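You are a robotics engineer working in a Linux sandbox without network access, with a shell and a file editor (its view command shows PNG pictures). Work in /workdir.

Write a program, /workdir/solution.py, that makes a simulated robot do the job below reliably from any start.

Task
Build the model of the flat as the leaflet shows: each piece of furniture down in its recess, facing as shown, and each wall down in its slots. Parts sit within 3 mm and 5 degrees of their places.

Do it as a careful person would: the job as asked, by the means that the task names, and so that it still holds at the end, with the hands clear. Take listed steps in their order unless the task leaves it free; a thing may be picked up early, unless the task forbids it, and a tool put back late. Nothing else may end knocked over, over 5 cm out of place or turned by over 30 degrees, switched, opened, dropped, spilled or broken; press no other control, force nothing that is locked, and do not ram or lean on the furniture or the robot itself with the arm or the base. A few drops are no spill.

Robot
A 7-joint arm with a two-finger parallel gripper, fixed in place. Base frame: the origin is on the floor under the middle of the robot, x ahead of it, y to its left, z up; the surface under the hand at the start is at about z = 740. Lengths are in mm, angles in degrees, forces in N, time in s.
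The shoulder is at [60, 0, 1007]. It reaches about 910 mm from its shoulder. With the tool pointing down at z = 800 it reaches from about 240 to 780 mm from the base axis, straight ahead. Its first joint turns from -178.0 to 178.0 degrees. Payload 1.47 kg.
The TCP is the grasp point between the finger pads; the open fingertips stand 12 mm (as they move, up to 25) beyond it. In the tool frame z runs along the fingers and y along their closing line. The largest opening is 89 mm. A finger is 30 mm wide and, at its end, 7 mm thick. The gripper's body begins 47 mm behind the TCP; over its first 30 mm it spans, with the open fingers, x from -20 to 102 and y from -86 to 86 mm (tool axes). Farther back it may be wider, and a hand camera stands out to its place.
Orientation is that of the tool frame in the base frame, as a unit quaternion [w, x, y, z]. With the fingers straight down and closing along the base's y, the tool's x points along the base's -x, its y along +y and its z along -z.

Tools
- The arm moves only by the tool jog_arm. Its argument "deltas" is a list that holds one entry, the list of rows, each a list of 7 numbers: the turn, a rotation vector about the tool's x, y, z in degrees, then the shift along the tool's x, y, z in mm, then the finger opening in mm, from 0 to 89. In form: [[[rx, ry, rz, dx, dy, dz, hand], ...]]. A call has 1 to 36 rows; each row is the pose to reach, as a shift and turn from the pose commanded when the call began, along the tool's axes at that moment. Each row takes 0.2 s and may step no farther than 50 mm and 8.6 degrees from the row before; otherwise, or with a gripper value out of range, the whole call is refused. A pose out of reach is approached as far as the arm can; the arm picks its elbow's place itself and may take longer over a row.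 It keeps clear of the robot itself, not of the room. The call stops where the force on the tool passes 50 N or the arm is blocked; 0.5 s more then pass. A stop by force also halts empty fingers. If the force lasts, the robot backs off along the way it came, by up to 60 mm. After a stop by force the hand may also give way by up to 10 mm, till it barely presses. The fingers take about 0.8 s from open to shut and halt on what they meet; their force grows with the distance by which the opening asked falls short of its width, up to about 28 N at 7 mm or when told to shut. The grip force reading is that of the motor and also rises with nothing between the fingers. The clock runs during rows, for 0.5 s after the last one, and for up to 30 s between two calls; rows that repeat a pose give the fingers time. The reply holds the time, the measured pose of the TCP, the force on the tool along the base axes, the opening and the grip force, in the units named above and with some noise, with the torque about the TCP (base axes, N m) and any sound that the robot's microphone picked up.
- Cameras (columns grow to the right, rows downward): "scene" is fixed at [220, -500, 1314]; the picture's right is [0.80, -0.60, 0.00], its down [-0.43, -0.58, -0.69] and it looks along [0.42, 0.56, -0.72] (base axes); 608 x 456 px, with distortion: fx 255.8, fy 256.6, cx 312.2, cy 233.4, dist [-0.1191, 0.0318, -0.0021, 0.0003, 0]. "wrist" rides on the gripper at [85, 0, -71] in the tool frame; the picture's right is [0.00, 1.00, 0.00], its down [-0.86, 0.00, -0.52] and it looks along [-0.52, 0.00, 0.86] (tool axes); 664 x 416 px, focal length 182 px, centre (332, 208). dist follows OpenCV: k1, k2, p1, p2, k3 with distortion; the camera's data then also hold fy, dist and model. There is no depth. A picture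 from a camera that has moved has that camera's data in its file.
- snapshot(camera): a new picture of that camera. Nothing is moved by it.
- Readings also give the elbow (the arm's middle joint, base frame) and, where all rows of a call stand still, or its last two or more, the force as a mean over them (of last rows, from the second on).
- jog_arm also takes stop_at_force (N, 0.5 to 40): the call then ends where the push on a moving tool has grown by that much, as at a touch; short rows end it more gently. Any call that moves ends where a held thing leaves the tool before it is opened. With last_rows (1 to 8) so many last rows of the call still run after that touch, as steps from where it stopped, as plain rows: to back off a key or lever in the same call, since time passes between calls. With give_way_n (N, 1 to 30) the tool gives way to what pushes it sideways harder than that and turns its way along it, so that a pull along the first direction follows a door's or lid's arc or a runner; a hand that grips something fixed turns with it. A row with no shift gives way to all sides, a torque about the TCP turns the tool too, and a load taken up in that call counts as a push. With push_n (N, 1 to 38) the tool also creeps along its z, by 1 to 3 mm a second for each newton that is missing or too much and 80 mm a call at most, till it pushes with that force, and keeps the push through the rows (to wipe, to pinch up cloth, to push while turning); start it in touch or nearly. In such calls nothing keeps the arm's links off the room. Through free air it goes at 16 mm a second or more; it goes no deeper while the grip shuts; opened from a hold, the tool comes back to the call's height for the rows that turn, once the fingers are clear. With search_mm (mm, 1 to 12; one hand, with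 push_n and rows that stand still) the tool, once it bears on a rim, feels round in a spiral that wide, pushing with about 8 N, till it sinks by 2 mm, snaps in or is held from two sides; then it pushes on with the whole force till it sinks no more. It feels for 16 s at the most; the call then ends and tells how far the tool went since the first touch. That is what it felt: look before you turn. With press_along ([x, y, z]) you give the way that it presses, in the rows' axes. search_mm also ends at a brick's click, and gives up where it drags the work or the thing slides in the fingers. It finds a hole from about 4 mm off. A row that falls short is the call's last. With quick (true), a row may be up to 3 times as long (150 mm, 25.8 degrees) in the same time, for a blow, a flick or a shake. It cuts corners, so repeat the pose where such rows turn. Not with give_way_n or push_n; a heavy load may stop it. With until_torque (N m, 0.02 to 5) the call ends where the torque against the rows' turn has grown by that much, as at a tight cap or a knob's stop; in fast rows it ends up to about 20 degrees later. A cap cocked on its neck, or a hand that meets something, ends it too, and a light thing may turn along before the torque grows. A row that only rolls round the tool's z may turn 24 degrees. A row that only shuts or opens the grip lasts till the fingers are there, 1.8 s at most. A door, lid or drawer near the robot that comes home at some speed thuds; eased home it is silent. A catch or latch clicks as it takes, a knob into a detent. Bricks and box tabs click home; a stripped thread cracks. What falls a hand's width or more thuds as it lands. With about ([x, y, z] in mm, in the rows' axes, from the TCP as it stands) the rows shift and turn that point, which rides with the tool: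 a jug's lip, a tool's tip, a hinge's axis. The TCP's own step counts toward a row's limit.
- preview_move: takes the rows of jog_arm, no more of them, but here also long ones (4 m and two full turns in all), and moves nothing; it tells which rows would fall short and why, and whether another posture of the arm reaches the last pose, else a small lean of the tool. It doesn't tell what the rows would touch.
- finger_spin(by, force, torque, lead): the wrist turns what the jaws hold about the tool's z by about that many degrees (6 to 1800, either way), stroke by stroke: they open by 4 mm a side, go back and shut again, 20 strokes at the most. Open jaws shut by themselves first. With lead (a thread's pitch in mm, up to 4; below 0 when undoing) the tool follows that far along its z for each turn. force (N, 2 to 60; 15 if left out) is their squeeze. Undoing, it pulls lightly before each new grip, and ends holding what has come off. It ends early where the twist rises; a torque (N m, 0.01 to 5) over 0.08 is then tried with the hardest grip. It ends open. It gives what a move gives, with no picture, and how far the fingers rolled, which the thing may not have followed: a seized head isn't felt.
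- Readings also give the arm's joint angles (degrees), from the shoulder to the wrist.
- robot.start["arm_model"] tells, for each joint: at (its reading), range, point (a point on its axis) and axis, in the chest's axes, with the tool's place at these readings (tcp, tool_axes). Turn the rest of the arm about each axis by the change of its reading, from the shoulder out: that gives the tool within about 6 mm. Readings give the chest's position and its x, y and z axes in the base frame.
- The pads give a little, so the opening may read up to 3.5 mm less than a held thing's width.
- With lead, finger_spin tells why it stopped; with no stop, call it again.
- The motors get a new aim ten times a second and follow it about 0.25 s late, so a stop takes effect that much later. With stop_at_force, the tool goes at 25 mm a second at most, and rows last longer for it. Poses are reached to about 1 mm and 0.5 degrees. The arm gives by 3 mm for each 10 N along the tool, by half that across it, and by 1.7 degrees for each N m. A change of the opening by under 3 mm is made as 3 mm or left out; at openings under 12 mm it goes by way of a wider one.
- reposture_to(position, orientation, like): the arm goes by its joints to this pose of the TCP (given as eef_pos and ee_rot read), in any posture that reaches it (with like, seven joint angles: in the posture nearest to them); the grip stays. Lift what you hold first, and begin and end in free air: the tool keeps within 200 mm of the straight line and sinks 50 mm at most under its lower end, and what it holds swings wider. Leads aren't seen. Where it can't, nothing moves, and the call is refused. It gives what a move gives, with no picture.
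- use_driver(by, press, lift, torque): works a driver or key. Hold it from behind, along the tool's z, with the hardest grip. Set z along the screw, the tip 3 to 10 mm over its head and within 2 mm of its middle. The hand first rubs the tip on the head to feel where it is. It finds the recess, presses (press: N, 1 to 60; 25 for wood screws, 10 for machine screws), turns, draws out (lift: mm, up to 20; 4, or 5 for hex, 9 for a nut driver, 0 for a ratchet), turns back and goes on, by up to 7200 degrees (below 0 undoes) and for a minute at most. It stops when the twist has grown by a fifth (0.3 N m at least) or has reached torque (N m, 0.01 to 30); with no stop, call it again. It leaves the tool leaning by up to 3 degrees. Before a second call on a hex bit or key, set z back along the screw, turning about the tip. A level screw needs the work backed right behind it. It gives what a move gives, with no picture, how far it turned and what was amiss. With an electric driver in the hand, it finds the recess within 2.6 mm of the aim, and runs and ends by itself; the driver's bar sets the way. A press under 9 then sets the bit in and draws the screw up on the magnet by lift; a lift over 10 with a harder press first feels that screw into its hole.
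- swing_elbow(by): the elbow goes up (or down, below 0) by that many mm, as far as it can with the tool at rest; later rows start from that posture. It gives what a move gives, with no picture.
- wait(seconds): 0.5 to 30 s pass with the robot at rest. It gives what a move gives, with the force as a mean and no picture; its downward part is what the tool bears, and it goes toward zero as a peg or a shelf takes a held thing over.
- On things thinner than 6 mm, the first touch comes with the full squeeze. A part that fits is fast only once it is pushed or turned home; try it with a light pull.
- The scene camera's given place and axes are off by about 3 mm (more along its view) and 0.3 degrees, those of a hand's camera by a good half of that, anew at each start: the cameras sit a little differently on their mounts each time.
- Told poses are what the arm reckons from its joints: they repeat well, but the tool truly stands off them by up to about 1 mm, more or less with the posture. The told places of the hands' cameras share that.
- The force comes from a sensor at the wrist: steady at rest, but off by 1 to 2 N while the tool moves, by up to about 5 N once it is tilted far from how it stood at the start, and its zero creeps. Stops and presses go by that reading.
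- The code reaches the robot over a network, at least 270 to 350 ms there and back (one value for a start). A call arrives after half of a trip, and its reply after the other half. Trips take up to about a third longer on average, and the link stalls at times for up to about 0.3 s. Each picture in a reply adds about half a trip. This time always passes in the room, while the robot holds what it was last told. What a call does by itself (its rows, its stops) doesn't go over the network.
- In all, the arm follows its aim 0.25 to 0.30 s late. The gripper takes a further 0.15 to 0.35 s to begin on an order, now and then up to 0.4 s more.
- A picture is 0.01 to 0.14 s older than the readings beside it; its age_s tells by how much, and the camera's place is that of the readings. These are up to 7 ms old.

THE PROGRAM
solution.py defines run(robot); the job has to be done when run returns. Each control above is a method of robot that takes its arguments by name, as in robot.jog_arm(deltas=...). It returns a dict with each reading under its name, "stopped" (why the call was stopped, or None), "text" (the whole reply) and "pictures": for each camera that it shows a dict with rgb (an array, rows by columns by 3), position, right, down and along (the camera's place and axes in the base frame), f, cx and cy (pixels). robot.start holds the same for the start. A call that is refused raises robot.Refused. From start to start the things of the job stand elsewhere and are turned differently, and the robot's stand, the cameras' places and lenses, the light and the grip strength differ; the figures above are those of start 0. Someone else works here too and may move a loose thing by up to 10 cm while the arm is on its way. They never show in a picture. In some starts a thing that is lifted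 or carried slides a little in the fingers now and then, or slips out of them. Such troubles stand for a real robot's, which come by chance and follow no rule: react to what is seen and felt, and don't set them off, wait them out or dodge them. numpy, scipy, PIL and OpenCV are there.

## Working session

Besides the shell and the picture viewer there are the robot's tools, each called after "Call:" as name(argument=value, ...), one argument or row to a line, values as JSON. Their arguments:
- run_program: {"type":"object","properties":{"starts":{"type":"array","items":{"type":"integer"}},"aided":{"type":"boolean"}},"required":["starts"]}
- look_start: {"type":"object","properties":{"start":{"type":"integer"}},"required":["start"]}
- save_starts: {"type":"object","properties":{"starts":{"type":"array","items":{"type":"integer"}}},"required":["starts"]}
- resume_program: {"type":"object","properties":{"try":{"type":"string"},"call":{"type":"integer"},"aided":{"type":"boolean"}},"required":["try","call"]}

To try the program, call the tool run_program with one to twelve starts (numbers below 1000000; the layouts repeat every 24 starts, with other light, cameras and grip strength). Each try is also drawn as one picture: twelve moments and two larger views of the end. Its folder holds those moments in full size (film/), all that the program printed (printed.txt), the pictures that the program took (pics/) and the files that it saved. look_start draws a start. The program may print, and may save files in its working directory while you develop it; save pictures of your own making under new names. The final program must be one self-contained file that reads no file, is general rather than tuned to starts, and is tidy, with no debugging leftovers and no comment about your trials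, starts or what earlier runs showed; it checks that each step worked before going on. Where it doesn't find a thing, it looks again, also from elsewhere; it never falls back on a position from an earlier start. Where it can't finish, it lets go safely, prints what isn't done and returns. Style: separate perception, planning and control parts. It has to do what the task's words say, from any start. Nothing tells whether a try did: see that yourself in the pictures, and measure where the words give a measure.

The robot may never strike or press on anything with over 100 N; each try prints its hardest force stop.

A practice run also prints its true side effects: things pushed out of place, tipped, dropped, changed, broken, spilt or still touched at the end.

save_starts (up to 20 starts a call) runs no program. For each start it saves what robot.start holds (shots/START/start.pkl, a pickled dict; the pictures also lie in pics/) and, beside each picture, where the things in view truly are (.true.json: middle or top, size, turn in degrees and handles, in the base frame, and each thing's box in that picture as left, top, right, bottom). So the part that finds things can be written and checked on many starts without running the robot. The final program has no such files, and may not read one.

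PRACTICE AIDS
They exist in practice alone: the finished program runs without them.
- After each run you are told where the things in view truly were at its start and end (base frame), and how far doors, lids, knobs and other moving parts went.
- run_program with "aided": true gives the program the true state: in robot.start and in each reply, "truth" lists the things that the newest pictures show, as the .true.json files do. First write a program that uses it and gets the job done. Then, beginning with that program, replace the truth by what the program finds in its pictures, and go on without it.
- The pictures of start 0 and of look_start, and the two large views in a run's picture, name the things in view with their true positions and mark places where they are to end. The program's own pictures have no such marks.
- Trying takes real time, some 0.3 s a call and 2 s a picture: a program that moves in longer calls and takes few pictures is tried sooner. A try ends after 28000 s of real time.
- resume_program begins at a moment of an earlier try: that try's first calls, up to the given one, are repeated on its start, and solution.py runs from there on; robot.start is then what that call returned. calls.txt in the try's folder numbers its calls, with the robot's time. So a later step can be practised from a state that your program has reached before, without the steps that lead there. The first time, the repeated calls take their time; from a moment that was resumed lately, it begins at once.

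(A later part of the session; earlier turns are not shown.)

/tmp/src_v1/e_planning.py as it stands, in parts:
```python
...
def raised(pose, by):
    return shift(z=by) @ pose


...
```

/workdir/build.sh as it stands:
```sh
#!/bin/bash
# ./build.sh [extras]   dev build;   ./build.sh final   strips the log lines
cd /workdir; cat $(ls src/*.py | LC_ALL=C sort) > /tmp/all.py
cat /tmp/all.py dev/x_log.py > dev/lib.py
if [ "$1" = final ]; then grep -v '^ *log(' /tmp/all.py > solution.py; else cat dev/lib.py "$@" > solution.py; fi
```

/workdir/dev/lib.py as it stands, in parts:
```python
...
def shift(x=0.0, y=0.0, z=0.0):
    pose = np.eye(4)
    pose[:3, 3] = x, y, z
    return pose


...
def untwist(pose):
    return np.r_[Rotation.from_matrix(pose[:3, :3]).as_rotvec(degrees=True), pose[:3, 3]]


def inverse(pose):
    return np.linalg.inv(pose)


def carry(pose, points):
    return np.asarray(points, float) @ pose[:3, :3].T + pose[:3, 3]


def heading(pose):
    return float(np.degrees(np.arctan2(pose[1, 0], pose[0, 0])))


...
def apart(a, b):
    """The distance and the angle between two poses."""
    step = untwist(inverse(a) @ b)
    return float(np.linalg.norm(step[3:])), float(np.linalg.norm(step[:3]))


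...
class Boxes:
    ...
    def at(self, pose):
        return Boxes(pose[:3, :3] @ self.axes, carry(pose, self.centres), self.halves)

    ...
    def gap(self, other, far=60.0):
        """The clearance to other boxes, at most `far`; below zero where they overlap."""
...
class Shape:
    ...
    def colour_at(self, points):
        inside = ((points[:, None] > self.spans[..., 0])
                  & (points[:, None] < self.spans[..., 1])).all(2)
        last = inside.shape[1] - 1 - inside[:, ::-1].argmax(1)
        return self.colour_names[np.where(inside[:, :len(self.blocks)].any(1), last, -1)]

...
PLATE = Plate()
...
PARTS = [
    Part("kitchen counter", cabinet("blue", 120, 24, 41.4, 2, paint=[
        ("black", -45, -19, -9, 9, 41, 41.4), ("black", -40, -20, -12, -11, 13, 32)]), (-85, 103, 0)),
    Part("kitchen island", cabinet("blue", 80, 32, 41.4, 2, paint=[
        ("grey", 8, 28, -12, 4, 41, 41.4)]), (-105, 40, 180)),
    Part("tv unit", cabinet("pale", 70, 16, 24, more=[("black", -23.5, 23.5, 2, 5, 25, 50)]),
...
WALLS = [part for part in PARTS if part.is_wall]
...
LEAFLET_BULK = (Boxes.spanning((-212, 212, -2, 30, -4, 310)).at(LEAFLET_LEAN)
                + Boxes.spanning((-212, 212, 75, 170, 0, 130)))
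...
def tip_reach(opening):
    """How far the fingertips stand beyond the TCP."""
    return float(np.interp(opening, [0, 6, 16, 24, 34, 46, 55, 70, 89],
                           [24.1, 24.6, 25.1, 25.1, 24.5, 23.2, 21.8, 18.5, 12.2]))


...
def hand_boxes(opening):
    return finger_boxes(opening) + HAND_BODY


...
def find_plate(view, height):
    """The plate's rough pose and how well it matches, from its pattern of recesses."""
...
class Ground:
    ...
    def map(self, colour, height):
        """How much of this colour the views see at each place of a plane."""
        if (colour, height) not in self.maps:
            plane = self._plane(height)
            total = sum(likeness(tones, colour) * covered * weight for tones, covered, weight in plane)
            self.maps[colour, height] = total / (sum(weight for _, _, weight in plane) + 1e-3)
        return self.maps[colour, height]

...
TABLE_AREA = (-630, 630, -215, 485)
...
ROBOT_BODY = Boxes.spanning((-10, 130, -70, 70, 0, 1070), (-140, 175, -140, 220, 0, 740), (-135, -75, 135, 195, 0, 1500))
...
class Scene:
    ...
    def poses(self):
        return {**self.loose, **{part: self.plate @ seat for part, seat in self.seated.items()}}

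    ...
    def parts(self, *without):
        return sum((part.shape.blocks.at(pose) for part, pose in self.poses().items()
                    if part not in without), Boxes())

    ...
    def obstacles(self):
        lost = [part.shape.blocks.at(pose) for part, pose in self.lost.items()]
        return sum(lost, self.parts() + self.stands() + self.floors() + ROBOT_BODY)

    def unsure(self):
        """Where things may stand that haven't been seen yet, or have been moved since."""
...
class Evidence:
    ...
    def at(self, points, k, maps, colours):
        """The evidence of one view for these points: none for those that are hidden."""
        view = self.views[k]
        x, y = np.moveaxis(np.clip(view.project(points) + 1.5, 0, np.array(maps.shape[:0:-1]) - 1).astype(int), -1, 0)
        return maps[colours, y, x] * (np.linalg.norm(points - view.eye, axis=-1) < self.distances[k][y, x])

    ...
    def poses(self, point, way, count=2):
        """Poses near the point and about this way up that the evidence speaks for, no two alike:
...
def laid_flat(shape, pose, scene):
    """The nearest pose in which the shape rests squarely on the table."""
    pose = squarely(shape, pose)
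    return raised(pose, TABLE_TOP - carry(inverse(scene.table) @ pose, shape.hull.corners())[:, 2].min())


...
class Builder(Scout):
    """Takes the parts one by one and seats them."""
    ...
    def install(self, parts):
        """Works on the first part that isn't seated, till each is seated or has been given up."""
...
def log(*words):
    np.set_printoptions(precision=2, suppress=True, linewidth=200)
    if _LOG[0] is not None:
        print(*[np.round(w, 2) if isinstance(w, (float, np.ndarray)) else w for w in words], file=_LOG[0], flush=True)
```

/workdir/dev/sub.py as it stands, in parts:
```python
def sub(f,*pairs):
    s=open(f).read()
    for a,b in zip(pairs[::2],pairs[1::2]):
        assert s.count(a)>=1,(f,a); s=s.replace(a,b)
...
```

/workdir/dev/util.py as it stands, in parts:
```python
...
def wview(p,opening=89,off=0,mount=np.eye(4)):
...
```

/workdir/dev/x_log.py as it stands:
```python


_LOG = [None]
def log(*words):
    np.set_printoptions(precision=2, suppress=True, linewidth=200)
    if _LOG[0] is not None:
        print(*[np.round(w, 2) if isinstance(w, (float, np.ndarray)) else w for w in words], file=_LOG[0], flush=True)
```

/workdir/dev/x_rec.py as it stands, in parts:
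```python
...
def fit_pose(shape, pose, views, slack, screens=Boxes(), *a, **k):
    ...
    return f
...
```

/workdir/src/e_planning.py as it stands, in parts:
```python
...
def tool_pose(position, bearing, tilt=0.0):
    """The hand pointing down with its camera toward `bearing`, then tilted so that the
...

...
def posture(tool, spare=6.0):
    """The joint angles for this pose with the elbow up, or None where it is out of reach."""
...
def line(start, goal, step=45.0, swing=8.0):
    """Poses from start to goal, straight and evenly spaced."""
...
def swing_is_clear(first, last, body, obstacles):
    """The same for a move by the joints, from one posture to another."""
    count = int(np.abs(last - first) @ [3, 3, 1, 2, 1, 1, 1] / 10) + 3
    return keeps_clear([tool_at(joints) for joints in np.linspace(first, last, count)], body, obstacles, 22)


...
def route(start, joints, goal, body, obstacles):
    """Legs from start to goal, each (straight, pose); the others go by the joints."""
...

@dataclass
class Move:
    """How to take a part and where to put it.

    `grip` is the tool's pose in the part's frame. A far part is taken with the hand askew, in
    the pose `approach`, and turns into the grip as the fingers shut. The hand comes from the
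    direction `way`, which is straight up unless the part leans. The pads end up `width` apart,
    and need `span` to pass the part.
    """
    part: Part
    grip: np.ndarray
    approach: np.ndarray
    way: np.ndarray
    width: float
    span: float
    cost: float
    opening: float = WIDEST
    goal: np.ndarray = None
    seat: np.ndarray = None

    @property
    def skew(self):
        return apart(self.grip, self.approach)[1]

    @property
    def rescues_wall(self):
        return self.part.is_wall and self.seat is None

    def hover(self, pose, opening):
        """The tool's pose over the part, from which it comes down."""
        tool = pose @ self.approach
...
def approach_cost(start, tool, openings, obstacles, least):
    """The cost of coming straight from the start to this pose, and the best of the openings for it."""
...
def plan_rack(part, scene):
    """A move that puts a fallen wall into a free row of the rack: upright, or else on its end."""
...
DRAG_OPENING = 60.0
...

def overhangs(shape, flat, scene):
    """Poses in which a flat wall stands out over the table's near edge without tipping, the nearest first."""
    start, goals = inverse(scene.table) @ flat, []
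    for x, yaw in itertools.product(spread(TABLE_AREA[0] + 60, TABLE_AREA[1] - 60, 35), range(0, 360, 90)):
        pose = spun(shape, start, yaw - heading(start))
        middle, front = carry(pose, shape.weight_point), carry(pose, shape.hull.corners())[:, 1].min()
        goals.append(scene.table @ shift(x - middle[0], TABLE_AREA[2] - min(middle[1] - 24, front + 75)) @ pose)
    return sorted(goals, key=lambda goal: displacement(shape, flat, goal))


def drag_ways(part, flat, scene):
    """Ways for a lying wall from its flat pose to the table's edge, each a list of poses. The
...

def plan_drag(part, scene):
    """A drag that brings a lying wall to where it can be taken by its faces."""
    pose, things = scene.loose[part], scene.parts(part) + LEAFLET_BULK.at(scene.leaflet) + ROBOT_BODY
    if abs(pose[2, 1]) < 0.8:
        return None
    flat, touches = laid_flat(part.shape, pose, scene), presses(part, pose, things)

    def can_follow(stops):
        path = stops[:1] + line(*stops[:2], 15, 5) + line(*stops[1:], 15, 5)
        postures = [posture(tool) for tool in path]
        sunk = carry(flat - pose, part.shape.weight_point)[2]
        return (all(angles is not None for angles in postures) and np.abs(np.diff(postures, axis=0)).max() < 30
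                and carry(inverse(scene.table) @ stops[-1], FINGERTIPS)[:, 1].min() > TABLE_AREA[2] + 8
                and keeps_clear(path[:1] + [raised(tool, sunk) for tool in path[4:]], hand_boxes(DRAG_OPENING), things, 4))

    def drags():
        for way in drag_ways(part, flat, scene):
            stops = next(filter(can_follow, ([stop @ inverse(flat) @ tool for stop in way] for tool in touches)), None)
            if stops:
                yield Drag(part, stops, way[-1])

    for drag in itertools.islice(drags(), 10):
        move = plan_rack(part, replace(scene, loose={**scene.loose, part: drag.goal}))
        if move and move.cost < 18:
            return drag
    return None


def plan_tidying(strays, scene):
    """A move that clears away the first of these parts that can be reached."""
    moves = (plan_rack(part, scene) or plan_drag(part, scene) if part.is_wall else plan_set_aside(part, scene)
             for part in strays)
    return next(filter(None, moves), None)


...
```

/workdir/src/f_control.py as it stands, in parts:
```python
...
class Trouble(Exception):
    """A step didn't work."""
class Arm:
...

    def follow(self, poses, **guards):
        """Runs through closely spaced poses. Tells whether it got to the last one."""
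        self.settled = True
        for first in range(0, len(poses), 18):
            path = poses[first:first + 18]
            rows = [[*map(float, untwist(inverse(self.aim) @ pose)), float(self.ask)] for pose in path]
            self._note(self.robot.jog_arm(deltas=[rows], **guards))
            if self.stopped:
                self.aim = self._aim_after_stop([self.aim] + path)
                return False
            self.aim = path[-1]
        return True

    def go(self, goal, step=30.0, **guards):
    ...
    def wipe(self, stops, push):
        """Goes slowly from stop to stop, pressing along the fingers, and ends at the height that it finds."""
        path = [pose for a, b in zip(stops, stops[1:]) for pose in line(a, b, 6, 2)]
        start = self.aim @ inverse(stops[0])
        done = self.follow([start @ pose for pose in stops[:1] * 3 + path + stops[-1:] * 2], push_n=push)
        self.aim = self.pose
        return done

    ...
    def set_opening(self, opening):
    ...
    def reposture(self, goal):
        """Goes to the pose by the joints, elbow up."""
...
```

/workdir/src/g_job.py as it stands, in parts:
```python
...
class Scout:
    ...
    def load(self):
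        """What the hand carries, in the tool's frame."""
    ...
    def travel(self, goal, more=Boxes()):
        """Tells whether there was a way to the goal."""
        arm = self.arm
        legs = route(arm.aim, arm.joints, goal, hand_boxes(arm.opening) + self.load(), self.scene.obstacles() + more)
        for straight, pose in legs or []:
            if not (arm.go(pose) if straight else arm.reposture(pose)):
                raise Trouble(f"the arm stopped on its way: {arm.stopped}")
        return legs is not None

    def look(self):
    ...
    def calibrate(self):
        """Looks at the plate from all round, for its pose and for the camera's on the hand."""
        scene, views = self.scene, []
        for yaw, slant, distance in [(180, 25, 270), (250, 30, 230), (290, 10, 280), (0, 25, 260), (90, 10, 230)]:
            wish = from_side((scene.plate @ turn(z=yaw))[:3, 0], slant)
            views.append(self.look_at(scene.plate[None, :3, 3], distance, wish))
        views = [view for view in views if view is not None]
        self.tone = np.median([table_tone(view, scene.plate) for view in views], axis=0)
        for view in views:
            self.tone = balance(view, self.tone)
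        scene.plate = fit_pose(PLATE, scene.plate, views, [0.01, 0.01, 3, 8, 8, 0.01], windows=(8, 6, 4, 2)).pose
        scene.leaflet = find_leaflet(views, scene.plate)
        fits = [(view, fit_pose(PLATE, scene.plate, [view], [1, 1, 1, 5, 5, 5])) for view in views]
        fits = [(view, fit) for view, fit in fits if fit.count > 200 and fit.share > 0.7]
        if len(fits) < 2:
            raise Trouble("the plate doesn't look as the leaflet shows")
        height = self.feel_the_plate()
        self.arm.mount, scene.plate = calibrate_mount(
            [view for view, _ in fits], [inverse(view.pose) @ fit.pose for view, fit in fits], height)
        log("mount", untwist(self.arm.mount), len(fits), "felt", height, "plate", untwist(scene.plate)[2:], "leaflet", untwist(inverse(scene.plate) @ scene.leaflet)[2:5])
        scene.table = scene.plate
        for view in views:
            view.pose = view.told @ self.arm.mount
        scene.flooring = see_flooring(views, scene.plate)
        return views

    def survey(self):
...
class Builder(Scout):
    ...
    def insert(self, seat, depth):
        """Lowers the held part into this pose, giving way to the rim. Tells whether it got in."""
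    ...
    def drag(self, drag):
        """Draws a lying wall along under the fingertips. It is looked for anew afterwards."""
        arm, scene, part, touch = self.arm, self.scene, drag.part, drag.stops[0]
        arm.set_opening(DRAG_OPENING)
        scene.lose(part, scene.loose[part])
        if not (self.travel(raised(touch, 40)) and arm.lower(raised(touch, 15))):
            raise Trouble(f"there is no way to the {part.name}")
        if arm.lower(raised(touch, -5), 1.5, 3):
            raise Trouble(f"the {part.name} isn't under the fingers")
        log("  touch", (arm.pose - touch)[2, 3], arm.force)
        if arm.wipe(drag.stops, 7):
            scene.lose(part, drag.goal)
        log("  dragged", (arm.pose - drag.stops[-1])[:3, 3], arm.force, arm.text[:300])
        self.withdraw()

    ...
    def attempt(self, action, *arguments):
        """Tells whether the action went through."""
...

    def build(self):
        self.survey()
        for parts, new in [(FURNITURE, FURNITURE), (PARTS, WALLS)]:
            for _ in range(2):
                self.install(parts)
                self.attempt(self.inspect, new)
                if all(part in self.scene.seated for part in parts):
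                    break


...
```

```bash
cd /workdir; python3 - <<'E'
import sys,re; sys.path.insert(0,'dev')
from sub import sub
s=open('src/e_planning.py').read()
a=s.index('@dataclass\nclass Drag:'); b=s.index('def overhangs(')
s=s[:a]+'''@dataclass
class Drag:
    """How a lying wall is drawn along under the fingertips: the tool's poses, from the one in
    which it touches, and the wall's pose at the end."""
    part: Part
    opening: float
    stops: list
    goal: np.ndarray = None

    def fingertips(self, stop):
        reach = self.opening / 2 + 3
        return carry(self.stops[stop], [(x, y, tip_reach(self.opening)) for x in (-10, 10) for y in (-reach, reach)])


def presses(part, pose, obstacles):
    """The ways to set both fingertips on a lying wall, the best first."""
    found = []
    for opening, offset, yaw, tilt in itertools.product(
            (60, 24), (0, -25, 25, -50, 50, -75, 75), range(0, 360, 90), (0, 15, 30)):
        spot = carry(pose, [offset, part.shape.high[1] * np.sign(pose[2, 1]), 56])
        tool = tool_pose(spot, heading(pose) + yaw, tilt) @ shift(z=-tip_reach(opening))
        press = Drag(part, opening, [tool])
        tips = carry(inverse(pose), press.fingertips(0))
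        if (part.shape.colour_at(tips * [1, 0, 1]) != "").all():
            cost, _ = approach_cost(raised(tool, 40), tool, [opening], obstacles, 3)
            found.append((cost + 100 / opening + abs(offset) / 25 + tilt / 10 + abs(tips[0, 1] - tips[1, 1]) / 3, press))
    return [press for cost, press in sorted(found, key=lambda option: option[0]) if cost < np.inf]


'''+s[b:]
a=s.index('def plan_drag('); b=s.index('def plan_tidying(')
s=s[:a]+'''def can_drag(drag, sinking, things, scene):
    """Whether the hand can follow, also where the wall sinks under it, and stays over the table."""
    path = drag.stops[:1] + line(*drag.stops[:2], 15, 5) + line(*drag.stops[1:], 15, 5)
    if carry(inverse(scene.table), drag.fingertips(-1))[:, 1].min() < TABLE_AREA[2] + 8:
        return False
    postures, hand = [posture(tool) for tool in path], hand_boxes(drag.opening)
    return (all(angles is not None for angles in postures) and np.abs(np.diff(postures, axis=0)).max() < 30
            and all(hand.at(raised(tool, -sinking * min(1, k / 6))).gap(things, 3) > 2 for k, tool in enumerate(path)))


def plan_drag(part, scene):
    """A drag that brings a lying wall to where it can be taken by its faces."""
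    pose, things = scene.loose[part], scene.parts(part) + LEAFLET_BULK.at(scene.leaflet) + ROBOT_BODY
    if abs(pose[2, 1]) < 0.8:
        return None
    flat, options = laid_flat(part.shape, pose, scene), presses(part, pose, things)
    sinking = carry(pose - flat, part.shape.weight_point)[2]

    def drag_along(way):
        drags = (replace(press, stops=[stop @ inverse(flat) @ press.stops[0] for stop in way], goal=way[-1])
                 for press in options)
        return next((drag for drag in drags if can_drag(drag, sinking, things, scene)), None)

    for drag in itertools.islice(filter(None, map(drag_along, drag_ways(part, flat, scene))), 10):
        move = plan_rack(part, replace(scene, loose={**scene.loose, part: drag.goal}))
        if move and move.cost < 18:
            return drag
    return None


'''+s[b:]
open('src/e_planning.py','w').write(s)
sub('src/e_planning.py','@ [3, 3, 1, 2, 1, 1, 1] / 10','@ [3, 3, 2, 3, 2, 2, 1] / 10')
sub('src/f_control.py','''    def follow(self, poses, **guards):
        """Runs through closely spaced poses. Tells whether it got to the last one."""
        self.settled = True
        for first in range(0, len(poses), 18):
            path = poses[first:first + 18]
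''','''    def follow(self, poses, per_call=18, **guards):
        """Runs through closely spaced poses. Tells whether it got to the last one."""
        self.settled = True
        for first in range(0, len(poses), per_call):
            path = poses[first:first + per_call]
''','''        path = [pose for a, b in zip(stops, stops[1:]) for pose in line(a, b, 6, 2)]
        start = self.aim @ inverse(stops[0])
        done = self.follow([start @ pose for pose in stops[:1] * 3 + path + stops[-1:] * 2], push_n=push)
''','''        legs = list(zip(stops, stops[1:]))
        length, angle = np.sum([apart(*leg) for leg in legs], axis=0)
        pace = max(1, (length / 6 + angle / 2) / 28)
        path = stops[:1] * 3 + [pose for leg in legs for pose in line(*leg, 6 * pace, min(8, 2 * pace))] + stops[-1:] * 2
        done = self.follow([self.aim @ inverse(stops[0]) @ pose for pose in path], 36, push_n=push)
''')
sub('src/g_job.py','arm.set_opening(DRAG_OPENING)','arm.set_opening(drag.opening)',', arm.force, arm.text[:300])',', arm.force, arm.opening)',
'''        """Tells whether there was a way to the goal."""
        arm = self.arm
        legs = route(arm.aim, arm.joints, goal, hand_boxes(arm.opening) + self.load(), self.scene.obstacles() + more)
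        for straight, pose in legs or []:
            if not (arm.go(pose) if straight else arm.reposture(pose)):
                raise Trouble(f"the arm stopped on its way: {arm.stopped}")
        return legs is not None
''','''        """Tells whether there was a way to the goal. An arm with its elbow out swings in another
        way than foreseen, so its way is planned anew once it has risen."""
        arm = self.arm
        legs = route(arm.aim, arm.joints, goal, hand_boxes(arm.opening) + self.load(), self.scene.obstacles() + more)
        for k, (straight, pose) in enumerate(legs or []):
            if not (arm.go(pose) if straight else arm.reposture(pose)):
                raise Trouble(f"the arm stopped on its way: {arm.stopped}")
            if straight and k < len(legs) - 1 and abs(arm.joints[2]) > 20 and self.travel(goal, more):
                break
        return legs is not None
''',
'''        scene.plate = fit_pose(PLATE, scene.plate, views, [0.01, 0.01, 3, 8, 8, 0.01], windows=(8, 6, 4, 2)).pose
''','''        _, rough = max((find_plate(view, scene.plate[2, 3]) for view in views[::2]), key=lambda found: found[0])
        scene.plate = fit_pose(PLATE, rough, views, [0.01, 0.01, 3, 8, 8, 0.01], windows=(8, 6, 4, 2)).pose
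''')
E
./build.sh dev/x_rec.py
cat > dev/t55.py <<'E'
from util import *
for run in sys.argv[1:]:
    run=os.path.basename(run)
    R=pickle.load(open(f'runs/{run}/rec.pkl','rb'))
    files=sorted(glob.glob(f'runs/{run}/pics/*wrist.png'),key=lambda f:int(os.path.basename(f).split('_')[0]))[1:6]
    V=[]
    for f,r in zip(files,R['views']):
        p=cam.load(f); p['position']=r['told'][:3,3]; V.append(wview(p))
    t=time.time(); F=[find_plate(v,767.3) for v in V[::2]]; t=time.time()-t
    rough=max(F,key=lambda f:f[0])[1]
    P=fit_pose(PLATE,rough,V,[.01,.01,3,8,8,.01],windows=(8,6,4,2)).pose
    sh=[fit_pose(PLATE,P,[v],[1,1,1,5,5,5]).share for v in V]
    print(run,np.round([f[0] for f in F],2),'off',untwist(inverse(P)@rough)[2:5],'scene off',untwist(inverse(P)@R['fits'][0]['pose'])[2:5],round(min(sh),2),round(t))
E
timeout 570 python3 dev/t55.py runs/049_* runs/043_start[56]*
```

```text
049_start80 [0.94 0.92 0.9 ] off [-0.11 -0.31 -2.23] scene off [-0.11 -5.3   2.78] 1.0 4
049_start81 [0.92 0.96 0.94] off [0.18 0.09 1.57] scene off [0.18 0.09 1.57] 1.0 5
049_start82 [0.9  0.91 0.88] off [-0.02  1.26 -0.58] scene off [-0.02  1.26 -0.58] 1.0 5
049_start83 [0.9  0.9  0.88] off [-0.28  0.4   2.2 ] scene off [-0.28  0.37 -2.8 ] 1.0 5
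049_start84 [0.91 0.93 0.9 ] off [ 0.09 -0.21 -2.6 ] scene off [0.09 4.79 2.41] 1.0 5
049_start85 [0.95 0.95 0.94] off [-0.39 -0.22 -1.68] scene off [-0.39 -0.27 -8.75] 1.0 5
049_start86 [0.93 0.93 0.91] off [ 0.12 -0.59  1.58] scene off [0.12 4.4  1.59] 1.0 5
049_start87 [0.91 0.92 0.9 ] off [-0.17  2.28 -1.19] scene off [-0.17  2.28 -1.19] 1.0 5
049_start88 [0.93 0.94 0.9 ] off [ 0.01 -0.68  1.62] scene off [0.01 4.32 1.62] 1.0 5
049_start89 [0.92 0.92 0.9 ] off [ 0.21 -0.93 -2.42] scene off [ 0.21 -0.91 -9.49] 0.99 5
049_start90 [0.9  0.95 0.91] off [-0.06 -0.7   1.49] scene off [-0.06 -0.69  6.49] 1.0 5
049_start91 [0.94 0.91 0.88] off [0.   1.83 1.33] scene off [0.   1.83 1.33] 0.99 5
043_start57 [0.9  0.94 0.92] off [-0.29  1.32 -1.36] scene off [-0.29  1.34  3.64] 1.0 5
043_start59 [0.91 0.92 0.87] off [-0.37  4.14  0.88] scene off [-0.37 -5.83  5.94] 1.0 5
043_start61 [0.88 0.93 0.88] off [-0.24  2.14  0.71] scene off [-0.24  5.66 -2.84] 1.0 5
043_start63 [0.92 0.93 0.92] off [ 0.38 -2.96  0.08] scene off [ 0.38  0.6  -3.44] 1.0 5
043_start65 [0.88 0.91 0.85] off [-0.54  0.3   0.41] scene off [-0.54  0.3   0.41] 0.99 5
043_start67 [0.91 0.93 0.92] off [-0.02  0.45 -3.04] scene off [-0.02  5.45  6.96] 0.99 5
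043_start69 [0.94 0.95 0.94] off [-0.23  0.27 -1.56] scene off [-0.23  3.82  1.96] 1.0 5
```

```bash
cd /workdir; python3 - <<'E'
import sys,re; sys.path.insert(0,'dev')
from sub import sub
sub('src/g_job.py','''    def build(self):
        self.survey()
''','''    def build(self):
        home = self.arm.aim
        if not self.attempt(self.survey):
            if self.scene is not None:
                self.travel(home, self.scene.unsure())
            self.survey()
''')
E
./build.sh dev/x_rec.py; for r in runs/039_* runs/046_* runs/047_* runs/048_*; do echo $r; grep "@call\|DROP\|found again" $r/log.txt | cut -c1-110 | head -5; done; timeout 400 python3 dev/t53.py 1 049_start85 049_start81 049_start83
```

```text
runs/039_start49
  @call 459 cpu 1 wall 0
  DROP balcony wall 0.59 [  -0.88    3.11   31.71 -157.21    7.94  136.5 ]
  @call 477 cpu 1 wall 33
  found again balcony wall [ 94.43 -16.15  -6.02  52.63 625.77 768.27]
  @call 495 cpu 37 wall 94
runs/046_start53
  @call 454 cpu 1 wall 0
  DROP side wall 0.79 [ -0.09  -0.09  93.61  74.99  48.73 116.  ]
  @call 471 cpu 1 wall 25
  found again side wall [ 108.64    0.6     0.6   591.81 -108.07  773.92]
  @call 489 cpu 34 wall 80
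runs/047_start55
  @call 447 cpu 1 wall 0
  DROP entrance wall 0.52 [  -0.04    0.11   91.71 -249.61   19.69   52.57]
  @call 463 cpu 1 wall 18
  found again entrance wall [-84.16 -36.53  36.6  271.33 560.02 770.16]
  @call 476 cpu 37 wall 67
runs/048_start55
  @call 501 cpu 1 wall 0
  DROP back wall 0.44 [   0.05   -0.15 -127.55 -250.48  101.56  145.26]
  @call 518 cpu 1 wall 22
  found again back wall [  16.58 -118.85 -118.75  308.    619.5   771.03]
  @call 534 cpu 35 wall 74
start85 back wall top True 3s
start85 entrance wall top True 4s
start85 side wall bridge False 0s
start85 short inner wall bridge True 8s
start81 back wall top True 13s
start81 entrance wall top True 10s
start81 side wall bridge False 0s
start81 short inner wall bridge False 2s
start83 back wall top True 3s
start83 entrance wall top True 3s
start83 side wall bridge True 3s
start83 short inner wall bridge True 10s
```

```bash
cd /workdir; cat > dev/mkres.py <<'E'
import sys,pickle,base64,lzma
S={}
for a in sys.argv[1:]:
    run,call=a.split(':'); call=int(call)
    R=pickle.load(open(f'/workdir/runs/{run}/rec.pkl','rb'))
    t=[float(l.split()[1]) for l in open(f'/workdir/runs/{run}/calls.txt') if l.split()[0]==str(call)][0]
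    S[t]=(call,[s for s in R['states'] if s[0]==call][0][2]); print(run,call,t)
open('/tmp/res.py','w').write(f'''
_ALL = {base64.b64encode(lzma.compress(pickle.dumps(S))).decode()!r}
_run3 = run
def run(robot):
    global _RESUME, _RESUME_CALL
    import lzma, base64
    S = pickle.loads(lzma.decompress(base64.b64decode(_ALL)))
    _RESUME_CALL, b = S[min(S, key=lambda t: abs(t - robot.start["time"]))]
    _RESUME = base64.b64encode(b)
    _run3(robot)
''')
E
cat > dev/x_one.py <<'E'

def _build_w(self):
    self.survey()
    first = next(p for p in WALLS if p not in self.scene.seated)
    self.install(PARTS[:PARTS.index(first) + 1])
Builder.build = _build_w
_LIMIT = 1200
E
cat > dev/w.sh <<'E'
#!/bin/bash
for n in "$@"; do f=$(ls -d /workdir/runs/0${n}_*|head -1); echo "== $f"; grep -v "  view\|in rack\|  fallen\|places\|  rack \[\|hold ref\|  sight\|wall hold\|  plate \|@call\|stop: stopped in row [0-9]*: the force on the tool changed" $f/log.txt | tr -s ' ' | awk '/^[a-z ]+$/ && !/swing/ && !/aside/ {next} / seated/ {if(!s) printf " seated"; printf " %s", $2; s=1; next} {if (s) print ""; s=0; print}' | cut -c1-150; echo; done
E
chmod +x dev/w.sh; python3 dev/mkres.py 039_start49:477 046_start53:471 047_start55:463 048_start55:518 049_start85:580; ./build.sh dev/x_rec.py dev/x_one.py /tmp/res.py
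```

```text
039_start49 477 905.7
046_start53 471 857.5
047_start55 463 873.3
048_start55 518 969.7
049_start85 580 1060.7
```

Call:
resume_program(
  try="039_start49",
  call=477,
)

```text
start 49: the program ran to its end; ended at 1363 s after 154 calls; force stops 0; side effects: none; picture: runs/052_start49/film.png
truly, at the start (base frame, mm): model sofa middle [305.0, 166.0, 757.0], turned 152.0 degrees; model coffee table middle [682.0, 117.0, 751.0], turned -157.0 degrees; model tv unit middle [441.0, 130.0, 765.0], turned -102.0 degrees; model bed middle [609.0, 36.0, 760.0], turned -16.0 degrees; model bathtub middle [510.0, -22.0, 754.0], turned 83.0 degrees; model washstand middle [699.0, 443.0, 760.0], turned -161.0 degrees; model desk middle [552.0, 138.0, 765.0], turned -121.0 degrees; model kitchen island middle [512.0, 270.0, 761.0], turned -145.0 degrees; model kitchen counter middle [709.0, 274.0, 761.0], turned -128.0 degrees; model larder middle [489.0, 513.0, 783.0], turned 91.0 degrees; model wardrobe middle [595.0, 324.0, 781.0], turned -170.0 degrees; model long inner wall middle [187.0, 651.0, 798.0], turned 33.0 degrees; model short inner wall middle [209.0, 618.0, 798.0], turned 33.0 degrees; model entrance wall middle [144.0, 719.0, 798.0], turned 33.0 degrees; model side wall middle [165.0, 685.0, 798.0], turned 33.0 degrees; model back wall middle [100.0, 786.0, 798.0], turned 33.0 degrees
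truly, at the end (base frame, mm): model sofa middle [289.0, 346.0, 778.0], turned -135.0 degrees; model coffee table middle [236.0, 398.0, 773.0], turned -112.0 degrees; model tv unit middle [181.0, 446.0, 786.0], turned 45.0 degrees; model bathtub middle [365.0, 252.0, 775.0], turned 45.0 degrees; model washstand middle [299.0, 285.0, 781.0], turned 135.0 degrees; model desk middle [449.0, 431.0, 786.0], turned -45.0 degrees; model kitchen island middle [286.0, 504.0, 782.0], turned 135.0 degrees; model kitchen counter middle [344.0, 535.0, 782.0], turned -45.0 degrees; model larder middle [398.0, 448.0, 804.0], turned -135.0 degrees; model wardrobe middle [401.0, 303.0, 802.0], turned 135.0 degrees; model long inner wall middle [356.0, 377.0, 805.0], turned 45.0 degrees; model short inner wall middle [369.0, 307.0, 805.0], turned -45.0 degrees; model entrance wall middle [223.0, 510.0, 805.0], turned 45.0 degrees; model side wall middle [439.0, 294.0, 805.0], turned -135.0 degrees; model back wall middle [101.0, 786.0, 798.0], turned 33.0 degrees; model balcony wall middle [244.0, 314.0, 805.0], turned -45.0 degrees
Not in place: back wall
```

Call:
resume_program(
  try="047_start55",
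  call=463,
)

```text
start 55: the program ran to its end; ended at 1142 s after 98 calls; force stops 0; side effects: none; picture: runs/053_start55/film.png
truly, at the start (base frame, mm): model sofa middle [510.0, 95.0, 757.0], turned 24.0 degrees; model coffee table middle [746.0, 130.0, 751.0], turned 104.0 degrees; model tv unit middle [704.0, 71.0, 765.0], turned -162.0 degrees; model bed middle [614.0, 164.0, 760.0], turned 42.0 degrees; model bathtub middle [824.0, -20.0, 754.0], turned 83.0 degrees; model washstand middle [718.0, 343.0, 760.0], turned -19.0 degrees; model desk middle [758.0, 14.0, 765.0], turned 59.0 degrees; model kitchen island middle [372.0, 168.0, 761.0], turned -31.0 degrees; model kitchen counter middle [819.0, 245.0, 761.0], turned -153.0 degrees; model larder middle [697.0, 247.0, 783.0], turned -81.0 degrees; model wardrobe middle [792.0, 72.0, 781.0], turned -123.0 degrees; model long inner wall middle [256.0, 576.0, 798.0], turned 48.0 degrees; model short inner wall middle [286.0, 550.0, 798.0], turned 48.0 degrees; model entrance wall middle [196.0, 629.0, 798.0], turned 48.0 degrees; model side wall middle [226.0, 603.0, 798.0], turned 48.0 degrees; model back wall middle [137.0, 682.0, 798.0], turned 48.0 degrees
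truly, at the end (base frame, mm): model sofa middle [396.0, 311.0, 778.0], turned -135.0 degrees; model coffee table middle [341.0, 363.0, 773.0], turned 104.0 degrees; model bed middle [576.0, 333.0, 781.0], turned -45.0 degrees; model bathtub middle [472.0, 216.0, 775.0], turned 45.0 degrees; model kitchen island middle [391.0, 469.0, 782.0], turned 135.0 degrees; model kitchen counter middle [450.0, 499.0, 782.0], turned -45.0 degrees; model larder middle [505.0, 412.0, 804.0], turned -135.0 degrees; model wardrobe middle [507.0, 268.0, 802.0], turned 135.0 degrees; model long inner wall middle [462.0, 342.0, 805.0], turned 45.0 degrees; model short inner wall middle [476.0, 271.0, 805.0], turned -45.0 degrees; model entrance wall middle [329.0, 475.0, 805.0], turned 45.0 degrees; model side wall middle [546.0, 258.0, 805.0], turned -135.0 degrees; model back wall middle [136.0, 682.0, 798.0], turned 48.0 degrees; model balcony wall middle [166.0, 656.0, 798.0], turned 48.0 degrees; model base middle [437.0, 366.0, 753.0], turned -45.0 degrees; wall holder middle [211.0, 616.0, 754.0], turned -42.0 degrees
Not in place: balcony wall, back wall
```

Call:
resume_program(
  try="048_start55",
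  call=518,
)

```text
start 55: the program ran to its end; ended at 1106 s after 42 calls; force stops 0; side effects: none; picture: runs/054_start55/film.png
truly, at the start (base frame, mm): model sofa middle [510.0, 95.0, 757.0], turned 24.0 degrees; model coffee table middle [746.0, 130.0, 751.0], turned 104.0 degrees; model tv unit middle [704.0, 71.0, 765.0], turned -162.0 degrees; model bed middle [614.0, 164.0, 760.0], turned 42.0 degrees; model bathtub middle [824.0, -20.0, 754.0], turned 83.0 degrees; model washstand middle [718.0, 343.0, 760.0], turned -19.0 degrees; model desk middle [758.0, 14.0, 765.0], turned 59.0 degrees; model kitchen island middle [372.0, 168.0, 761.0], turned -31.0 degrees; model kitchen counter middle [819.0, 245.0, 761.0], turned -153.0 degrees; model larder middle [697.0, 247.0, 783.0], turned -81.0 degrees; model wardrobe middle [792.0, 72.0, 781.0], turned -123.0 degrees; model long inner wall middle [256.0, 576.0, 798.0], turned 48.0 degrees; model short inner wall middle [286.0, 550.0, 798.0], turned 48.0 degrees; model entrance wall middle [196.0, 629.0, 798.0], turned 48.0 degrees; model side wall middle [226.0, 603.0, 798.0], turned 48.0 degrees; model back wall middle [137.0, 682.0, 798.0], turned 48.0 degrees
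truly, at the end (base frame, mm): model sofa middle [396.0, 311.0, 778.0], turned -135.0 degrees; model coffee table middle [341.0, 363.0, 773.0], turned 104.0 degrees; model bed middle [576.0, 333.0, 781.0], turned -45.0 degrees; model bathtub middle [472.0, 216.0, 775.0], turned 45.0 degrees; model kitchen island middle [391.0, 469.0, 782.0], turned 135.0 degrees; model kitchen counter middle [450.0, 499.0, 782.0], turned -45.0 degrees; model larder middle [505.0, 412.0, 804.0], turned -135.0 degrees; model wardrobe middle [507.0, 268.0, 802.0], turned 135.0 degrees; model long inner wall middle [462.0, 342.0, 805.0], turned 45.0 degrees; model short inner wall middle [476.0, 271.0, 805.0], turned -45.0 degrees; model entrance wall middle [329.0, 475.0, 805.0], turned 45.0 degrees; model side wall middle [546.0, 258.0, 805.0], turned -135.0 degrees; model back wall middle [295.0, 668.0, 771.0], turned 16.0 degrees; model balcony wall middle [350.0, 279.0, 805.0], turned -45.0 degrees; wall holder middle [211.0, 616.0, 754.0], turned -42.0 degrees; leaflet middle [673.0, 596.0, 873.0], turned -41.0 degrees
Not in place: back wall
```

```bash
cd /workdir; dev/w.sh 52 53 54
```

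```text
== /workdir/runs/052_start49
 found again balcony wall [ 94.42 -16.08 -6.06 52.78 625.61 768.13]
 move balcony wall drag aside
 touch 5.97 [ 0. -0.6 0.8]
 dragged [-0.2 0.49 -9.13] [0.69 0.19 4.19] 61.4
 found again balcony wall [ 96.57 -13.63 -4.19 -16.93 624.79 763.44]
 move balcony wall aside 16.2
 swing by rows
 grip 0.0 of 6.0 [-0.29 -0.47 0.5 ] tilt 90.47 [-153.39 0. 98.64]
TROUBLE the fingers missed the balcony wall
 found again balcony wall [ 96.57 -13.6 -4.18 -17.05 624.79 763.46]
 move balcony wall aside 16.2
 swing by rows
 grip 0.0 of 6.0 [-0.36 -0.31 0.53] tilt 90.51 [-153.39 0. 98.64]
TROUBLE the fingers missed the balcony wall
 found again balcony wall [ 96.54 -13.63 -4.16 -17.19 624.8 763.49]
 move balcony wall aside 20.1
 swing by rows
 grip 5.9 of 6.0 [-0.33 -0.58 1.12] tilt 98.79 [-144.91 0. 103.12]
 rack 0 0.5 [ 0.1 -0.8 0.9]
 seated 1.6 0.9 0.8 0.7 1.1 1.1 0.8 1.1 1.0 0.4 0.8 1.2 0.9 0.9 0.2
 found again balcony wall [ -0. -0.01 32.79 207.91 617.46 747.94]
 move balcony wall seat 0.3
 grip 5.9 of 6.0 [-0.03 -0.05 0.21] tilt 0.11 [-1.2 0. 94.62]
 insert -0.4 [-0.26 0.11 0.13 -0.49 0.09 -0.38] [ 0.27 -0.02 1.5 ]
 seated 0.9

== /workdir/runs/053_start55
 found again entrance wall [-84.18 -36.67 36.52 271.12 560.11 770.22]
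 move entrance wall drag aside
 touch 0.74 [-0.2 0.1 0.4]
 dragged [ 0.02 0.27 -24.86] [-0.21 -1.25 4.13] 60.5
 found again entrance wall [-77.87 -49.29 30.8 177.32 465.55 765.47]
 move entrance wall aside 17.2
 swing by rows
 stop: stopped in row 1: the arm was blocked (arm near the robot's body); the commanded pose is now the measured one [-0.5 0.8 -1.1]
TROUBLE the arm stopped on its way: stopped in row 1: the arm was blocked (arm near the robot's body); the commanded pose is now the measured one
 move entrance wall aside 17.2
 swing by rows
 stop: stopped in row 11: the arm was blocked (arm near the robot's body); the commanded pose is now the measured one [-0.7 0.6 -1.2]
TROUBLE the arm stopped on its way: stopped in row 11: the arm was blocked (arm near the robot's body); the commanded pose is now the measured one
 move entrance wall aside 17.2
 grip 6.1 of 6.0 [-0.37 0.83 -1.11] tilt 94.78 [-127.41 0. 103.12]
 rack 0 -0.4 [-0.3 -0.6 2.2]
 seated 0.7 0.6 0.3 0.3 0.7 1.2 0.3 0.6 0.5 0.5 0.4 0.6 0.7 0.5
 found again entrance wall [ -0. -0.01 48.44 194.78 629.57 747.77]
 move entrance wall seat 0.9
 grip 6.1 of 6.0 [-0.68 0.18 -0.33] tilt 0.11 [ 1.31 0. 104.61]
 insert -0.3 [-0.05 0.06 0.02 0.1 -0.22 -0.3 ] [-1.41 -2.47 6.16]
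 seated 0.4

== /workdir/runs/054_start55
 found again back wall [ 16.6 -118.68 -118.81 307.97 619.69 770.51]
TROUBLE the back wall can't be reached
 found again back wall [ 16.47 -118.49 -118.96 307.92 619.73 770.52]
TROUBLE the back wall can't be reached
 found again back wall [ 16.56 -118.54 -118.88 308.03 619.74 770.5 ]
TROUBLE the back wall can't be reached
```

```bash
cd /workdir && cat build.sh && wc -l src/*.py && ls dev | tr '\n' ' ' && ls runs | tail -12
```

```text
#!/bin/bash
# ./build.sh [extras]   dev build;   ./build.sh final   strips the log lines
cd /workdir; cat $(ls src/*.py | LC_ALL=C sort) > /tmp/all.py
cat /tmp/all.py dev/x_log.py > dev/lib.py
if [ "$1" = final ]; then grep -v '^ *log(' /tmp/all.py > solution.py; else cat dev/lib.py "$@" > solution.py; fi
   177 src/a_geometry.py
   123 src/b_kit.py
   124 src/b_parts.py
    41 src/b_zhand.py
   223 src/c_vision.py
   220 src/d_finding.py
   103 src/d_scene.py
   252 src/d_spotting.py
   172 src/d_tumbled.py
   555 src/e_planning.py
   110 src/f_control.py
   644 src/g_job.py
  2744 total
V0.pkl ba_plate.py base.py cam.py colours.pkl crops.py drops.py ev.sh ev2.sh lib.py m1.png m2.png m3.png m4.png meas.py mkres.py mont.py p.sh plate0.py plates.json poses.pkl res.npy resume.sh resume_all.py s.sh stats.py sub.py t1.py t10.py t11.py t12.py t13.py t14.py t15.py t16.py t17.py t18.py t19.py t2.py t20.py t21.py t22.py t23.py t24.py t25.py t26.py t27.py t28.py t29.py t3.py t30.py t31.py t32.py t33.py t34.py t35.py t36.py t37.py t4.py t40.py t41.py t42.py t43.py t44.py t45.py t46.py t47.py t48.py t5.py t50.py t51.py t52.py t53.py t54.py t55.py t6.py t7.py t8.py t9.py util.py views.py w.sh x_cyc.py x_drop.py x_dropw.py x_exp1.py x_log.py x_one.py x_rec.py x_survey.py x_trace.py x_walls.py 049_start85
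049_start86
049_start87
049_start88
049_start89
049_start90
049_start91
050_start85
051_start85
052_start49
053_start55
054_start55
```

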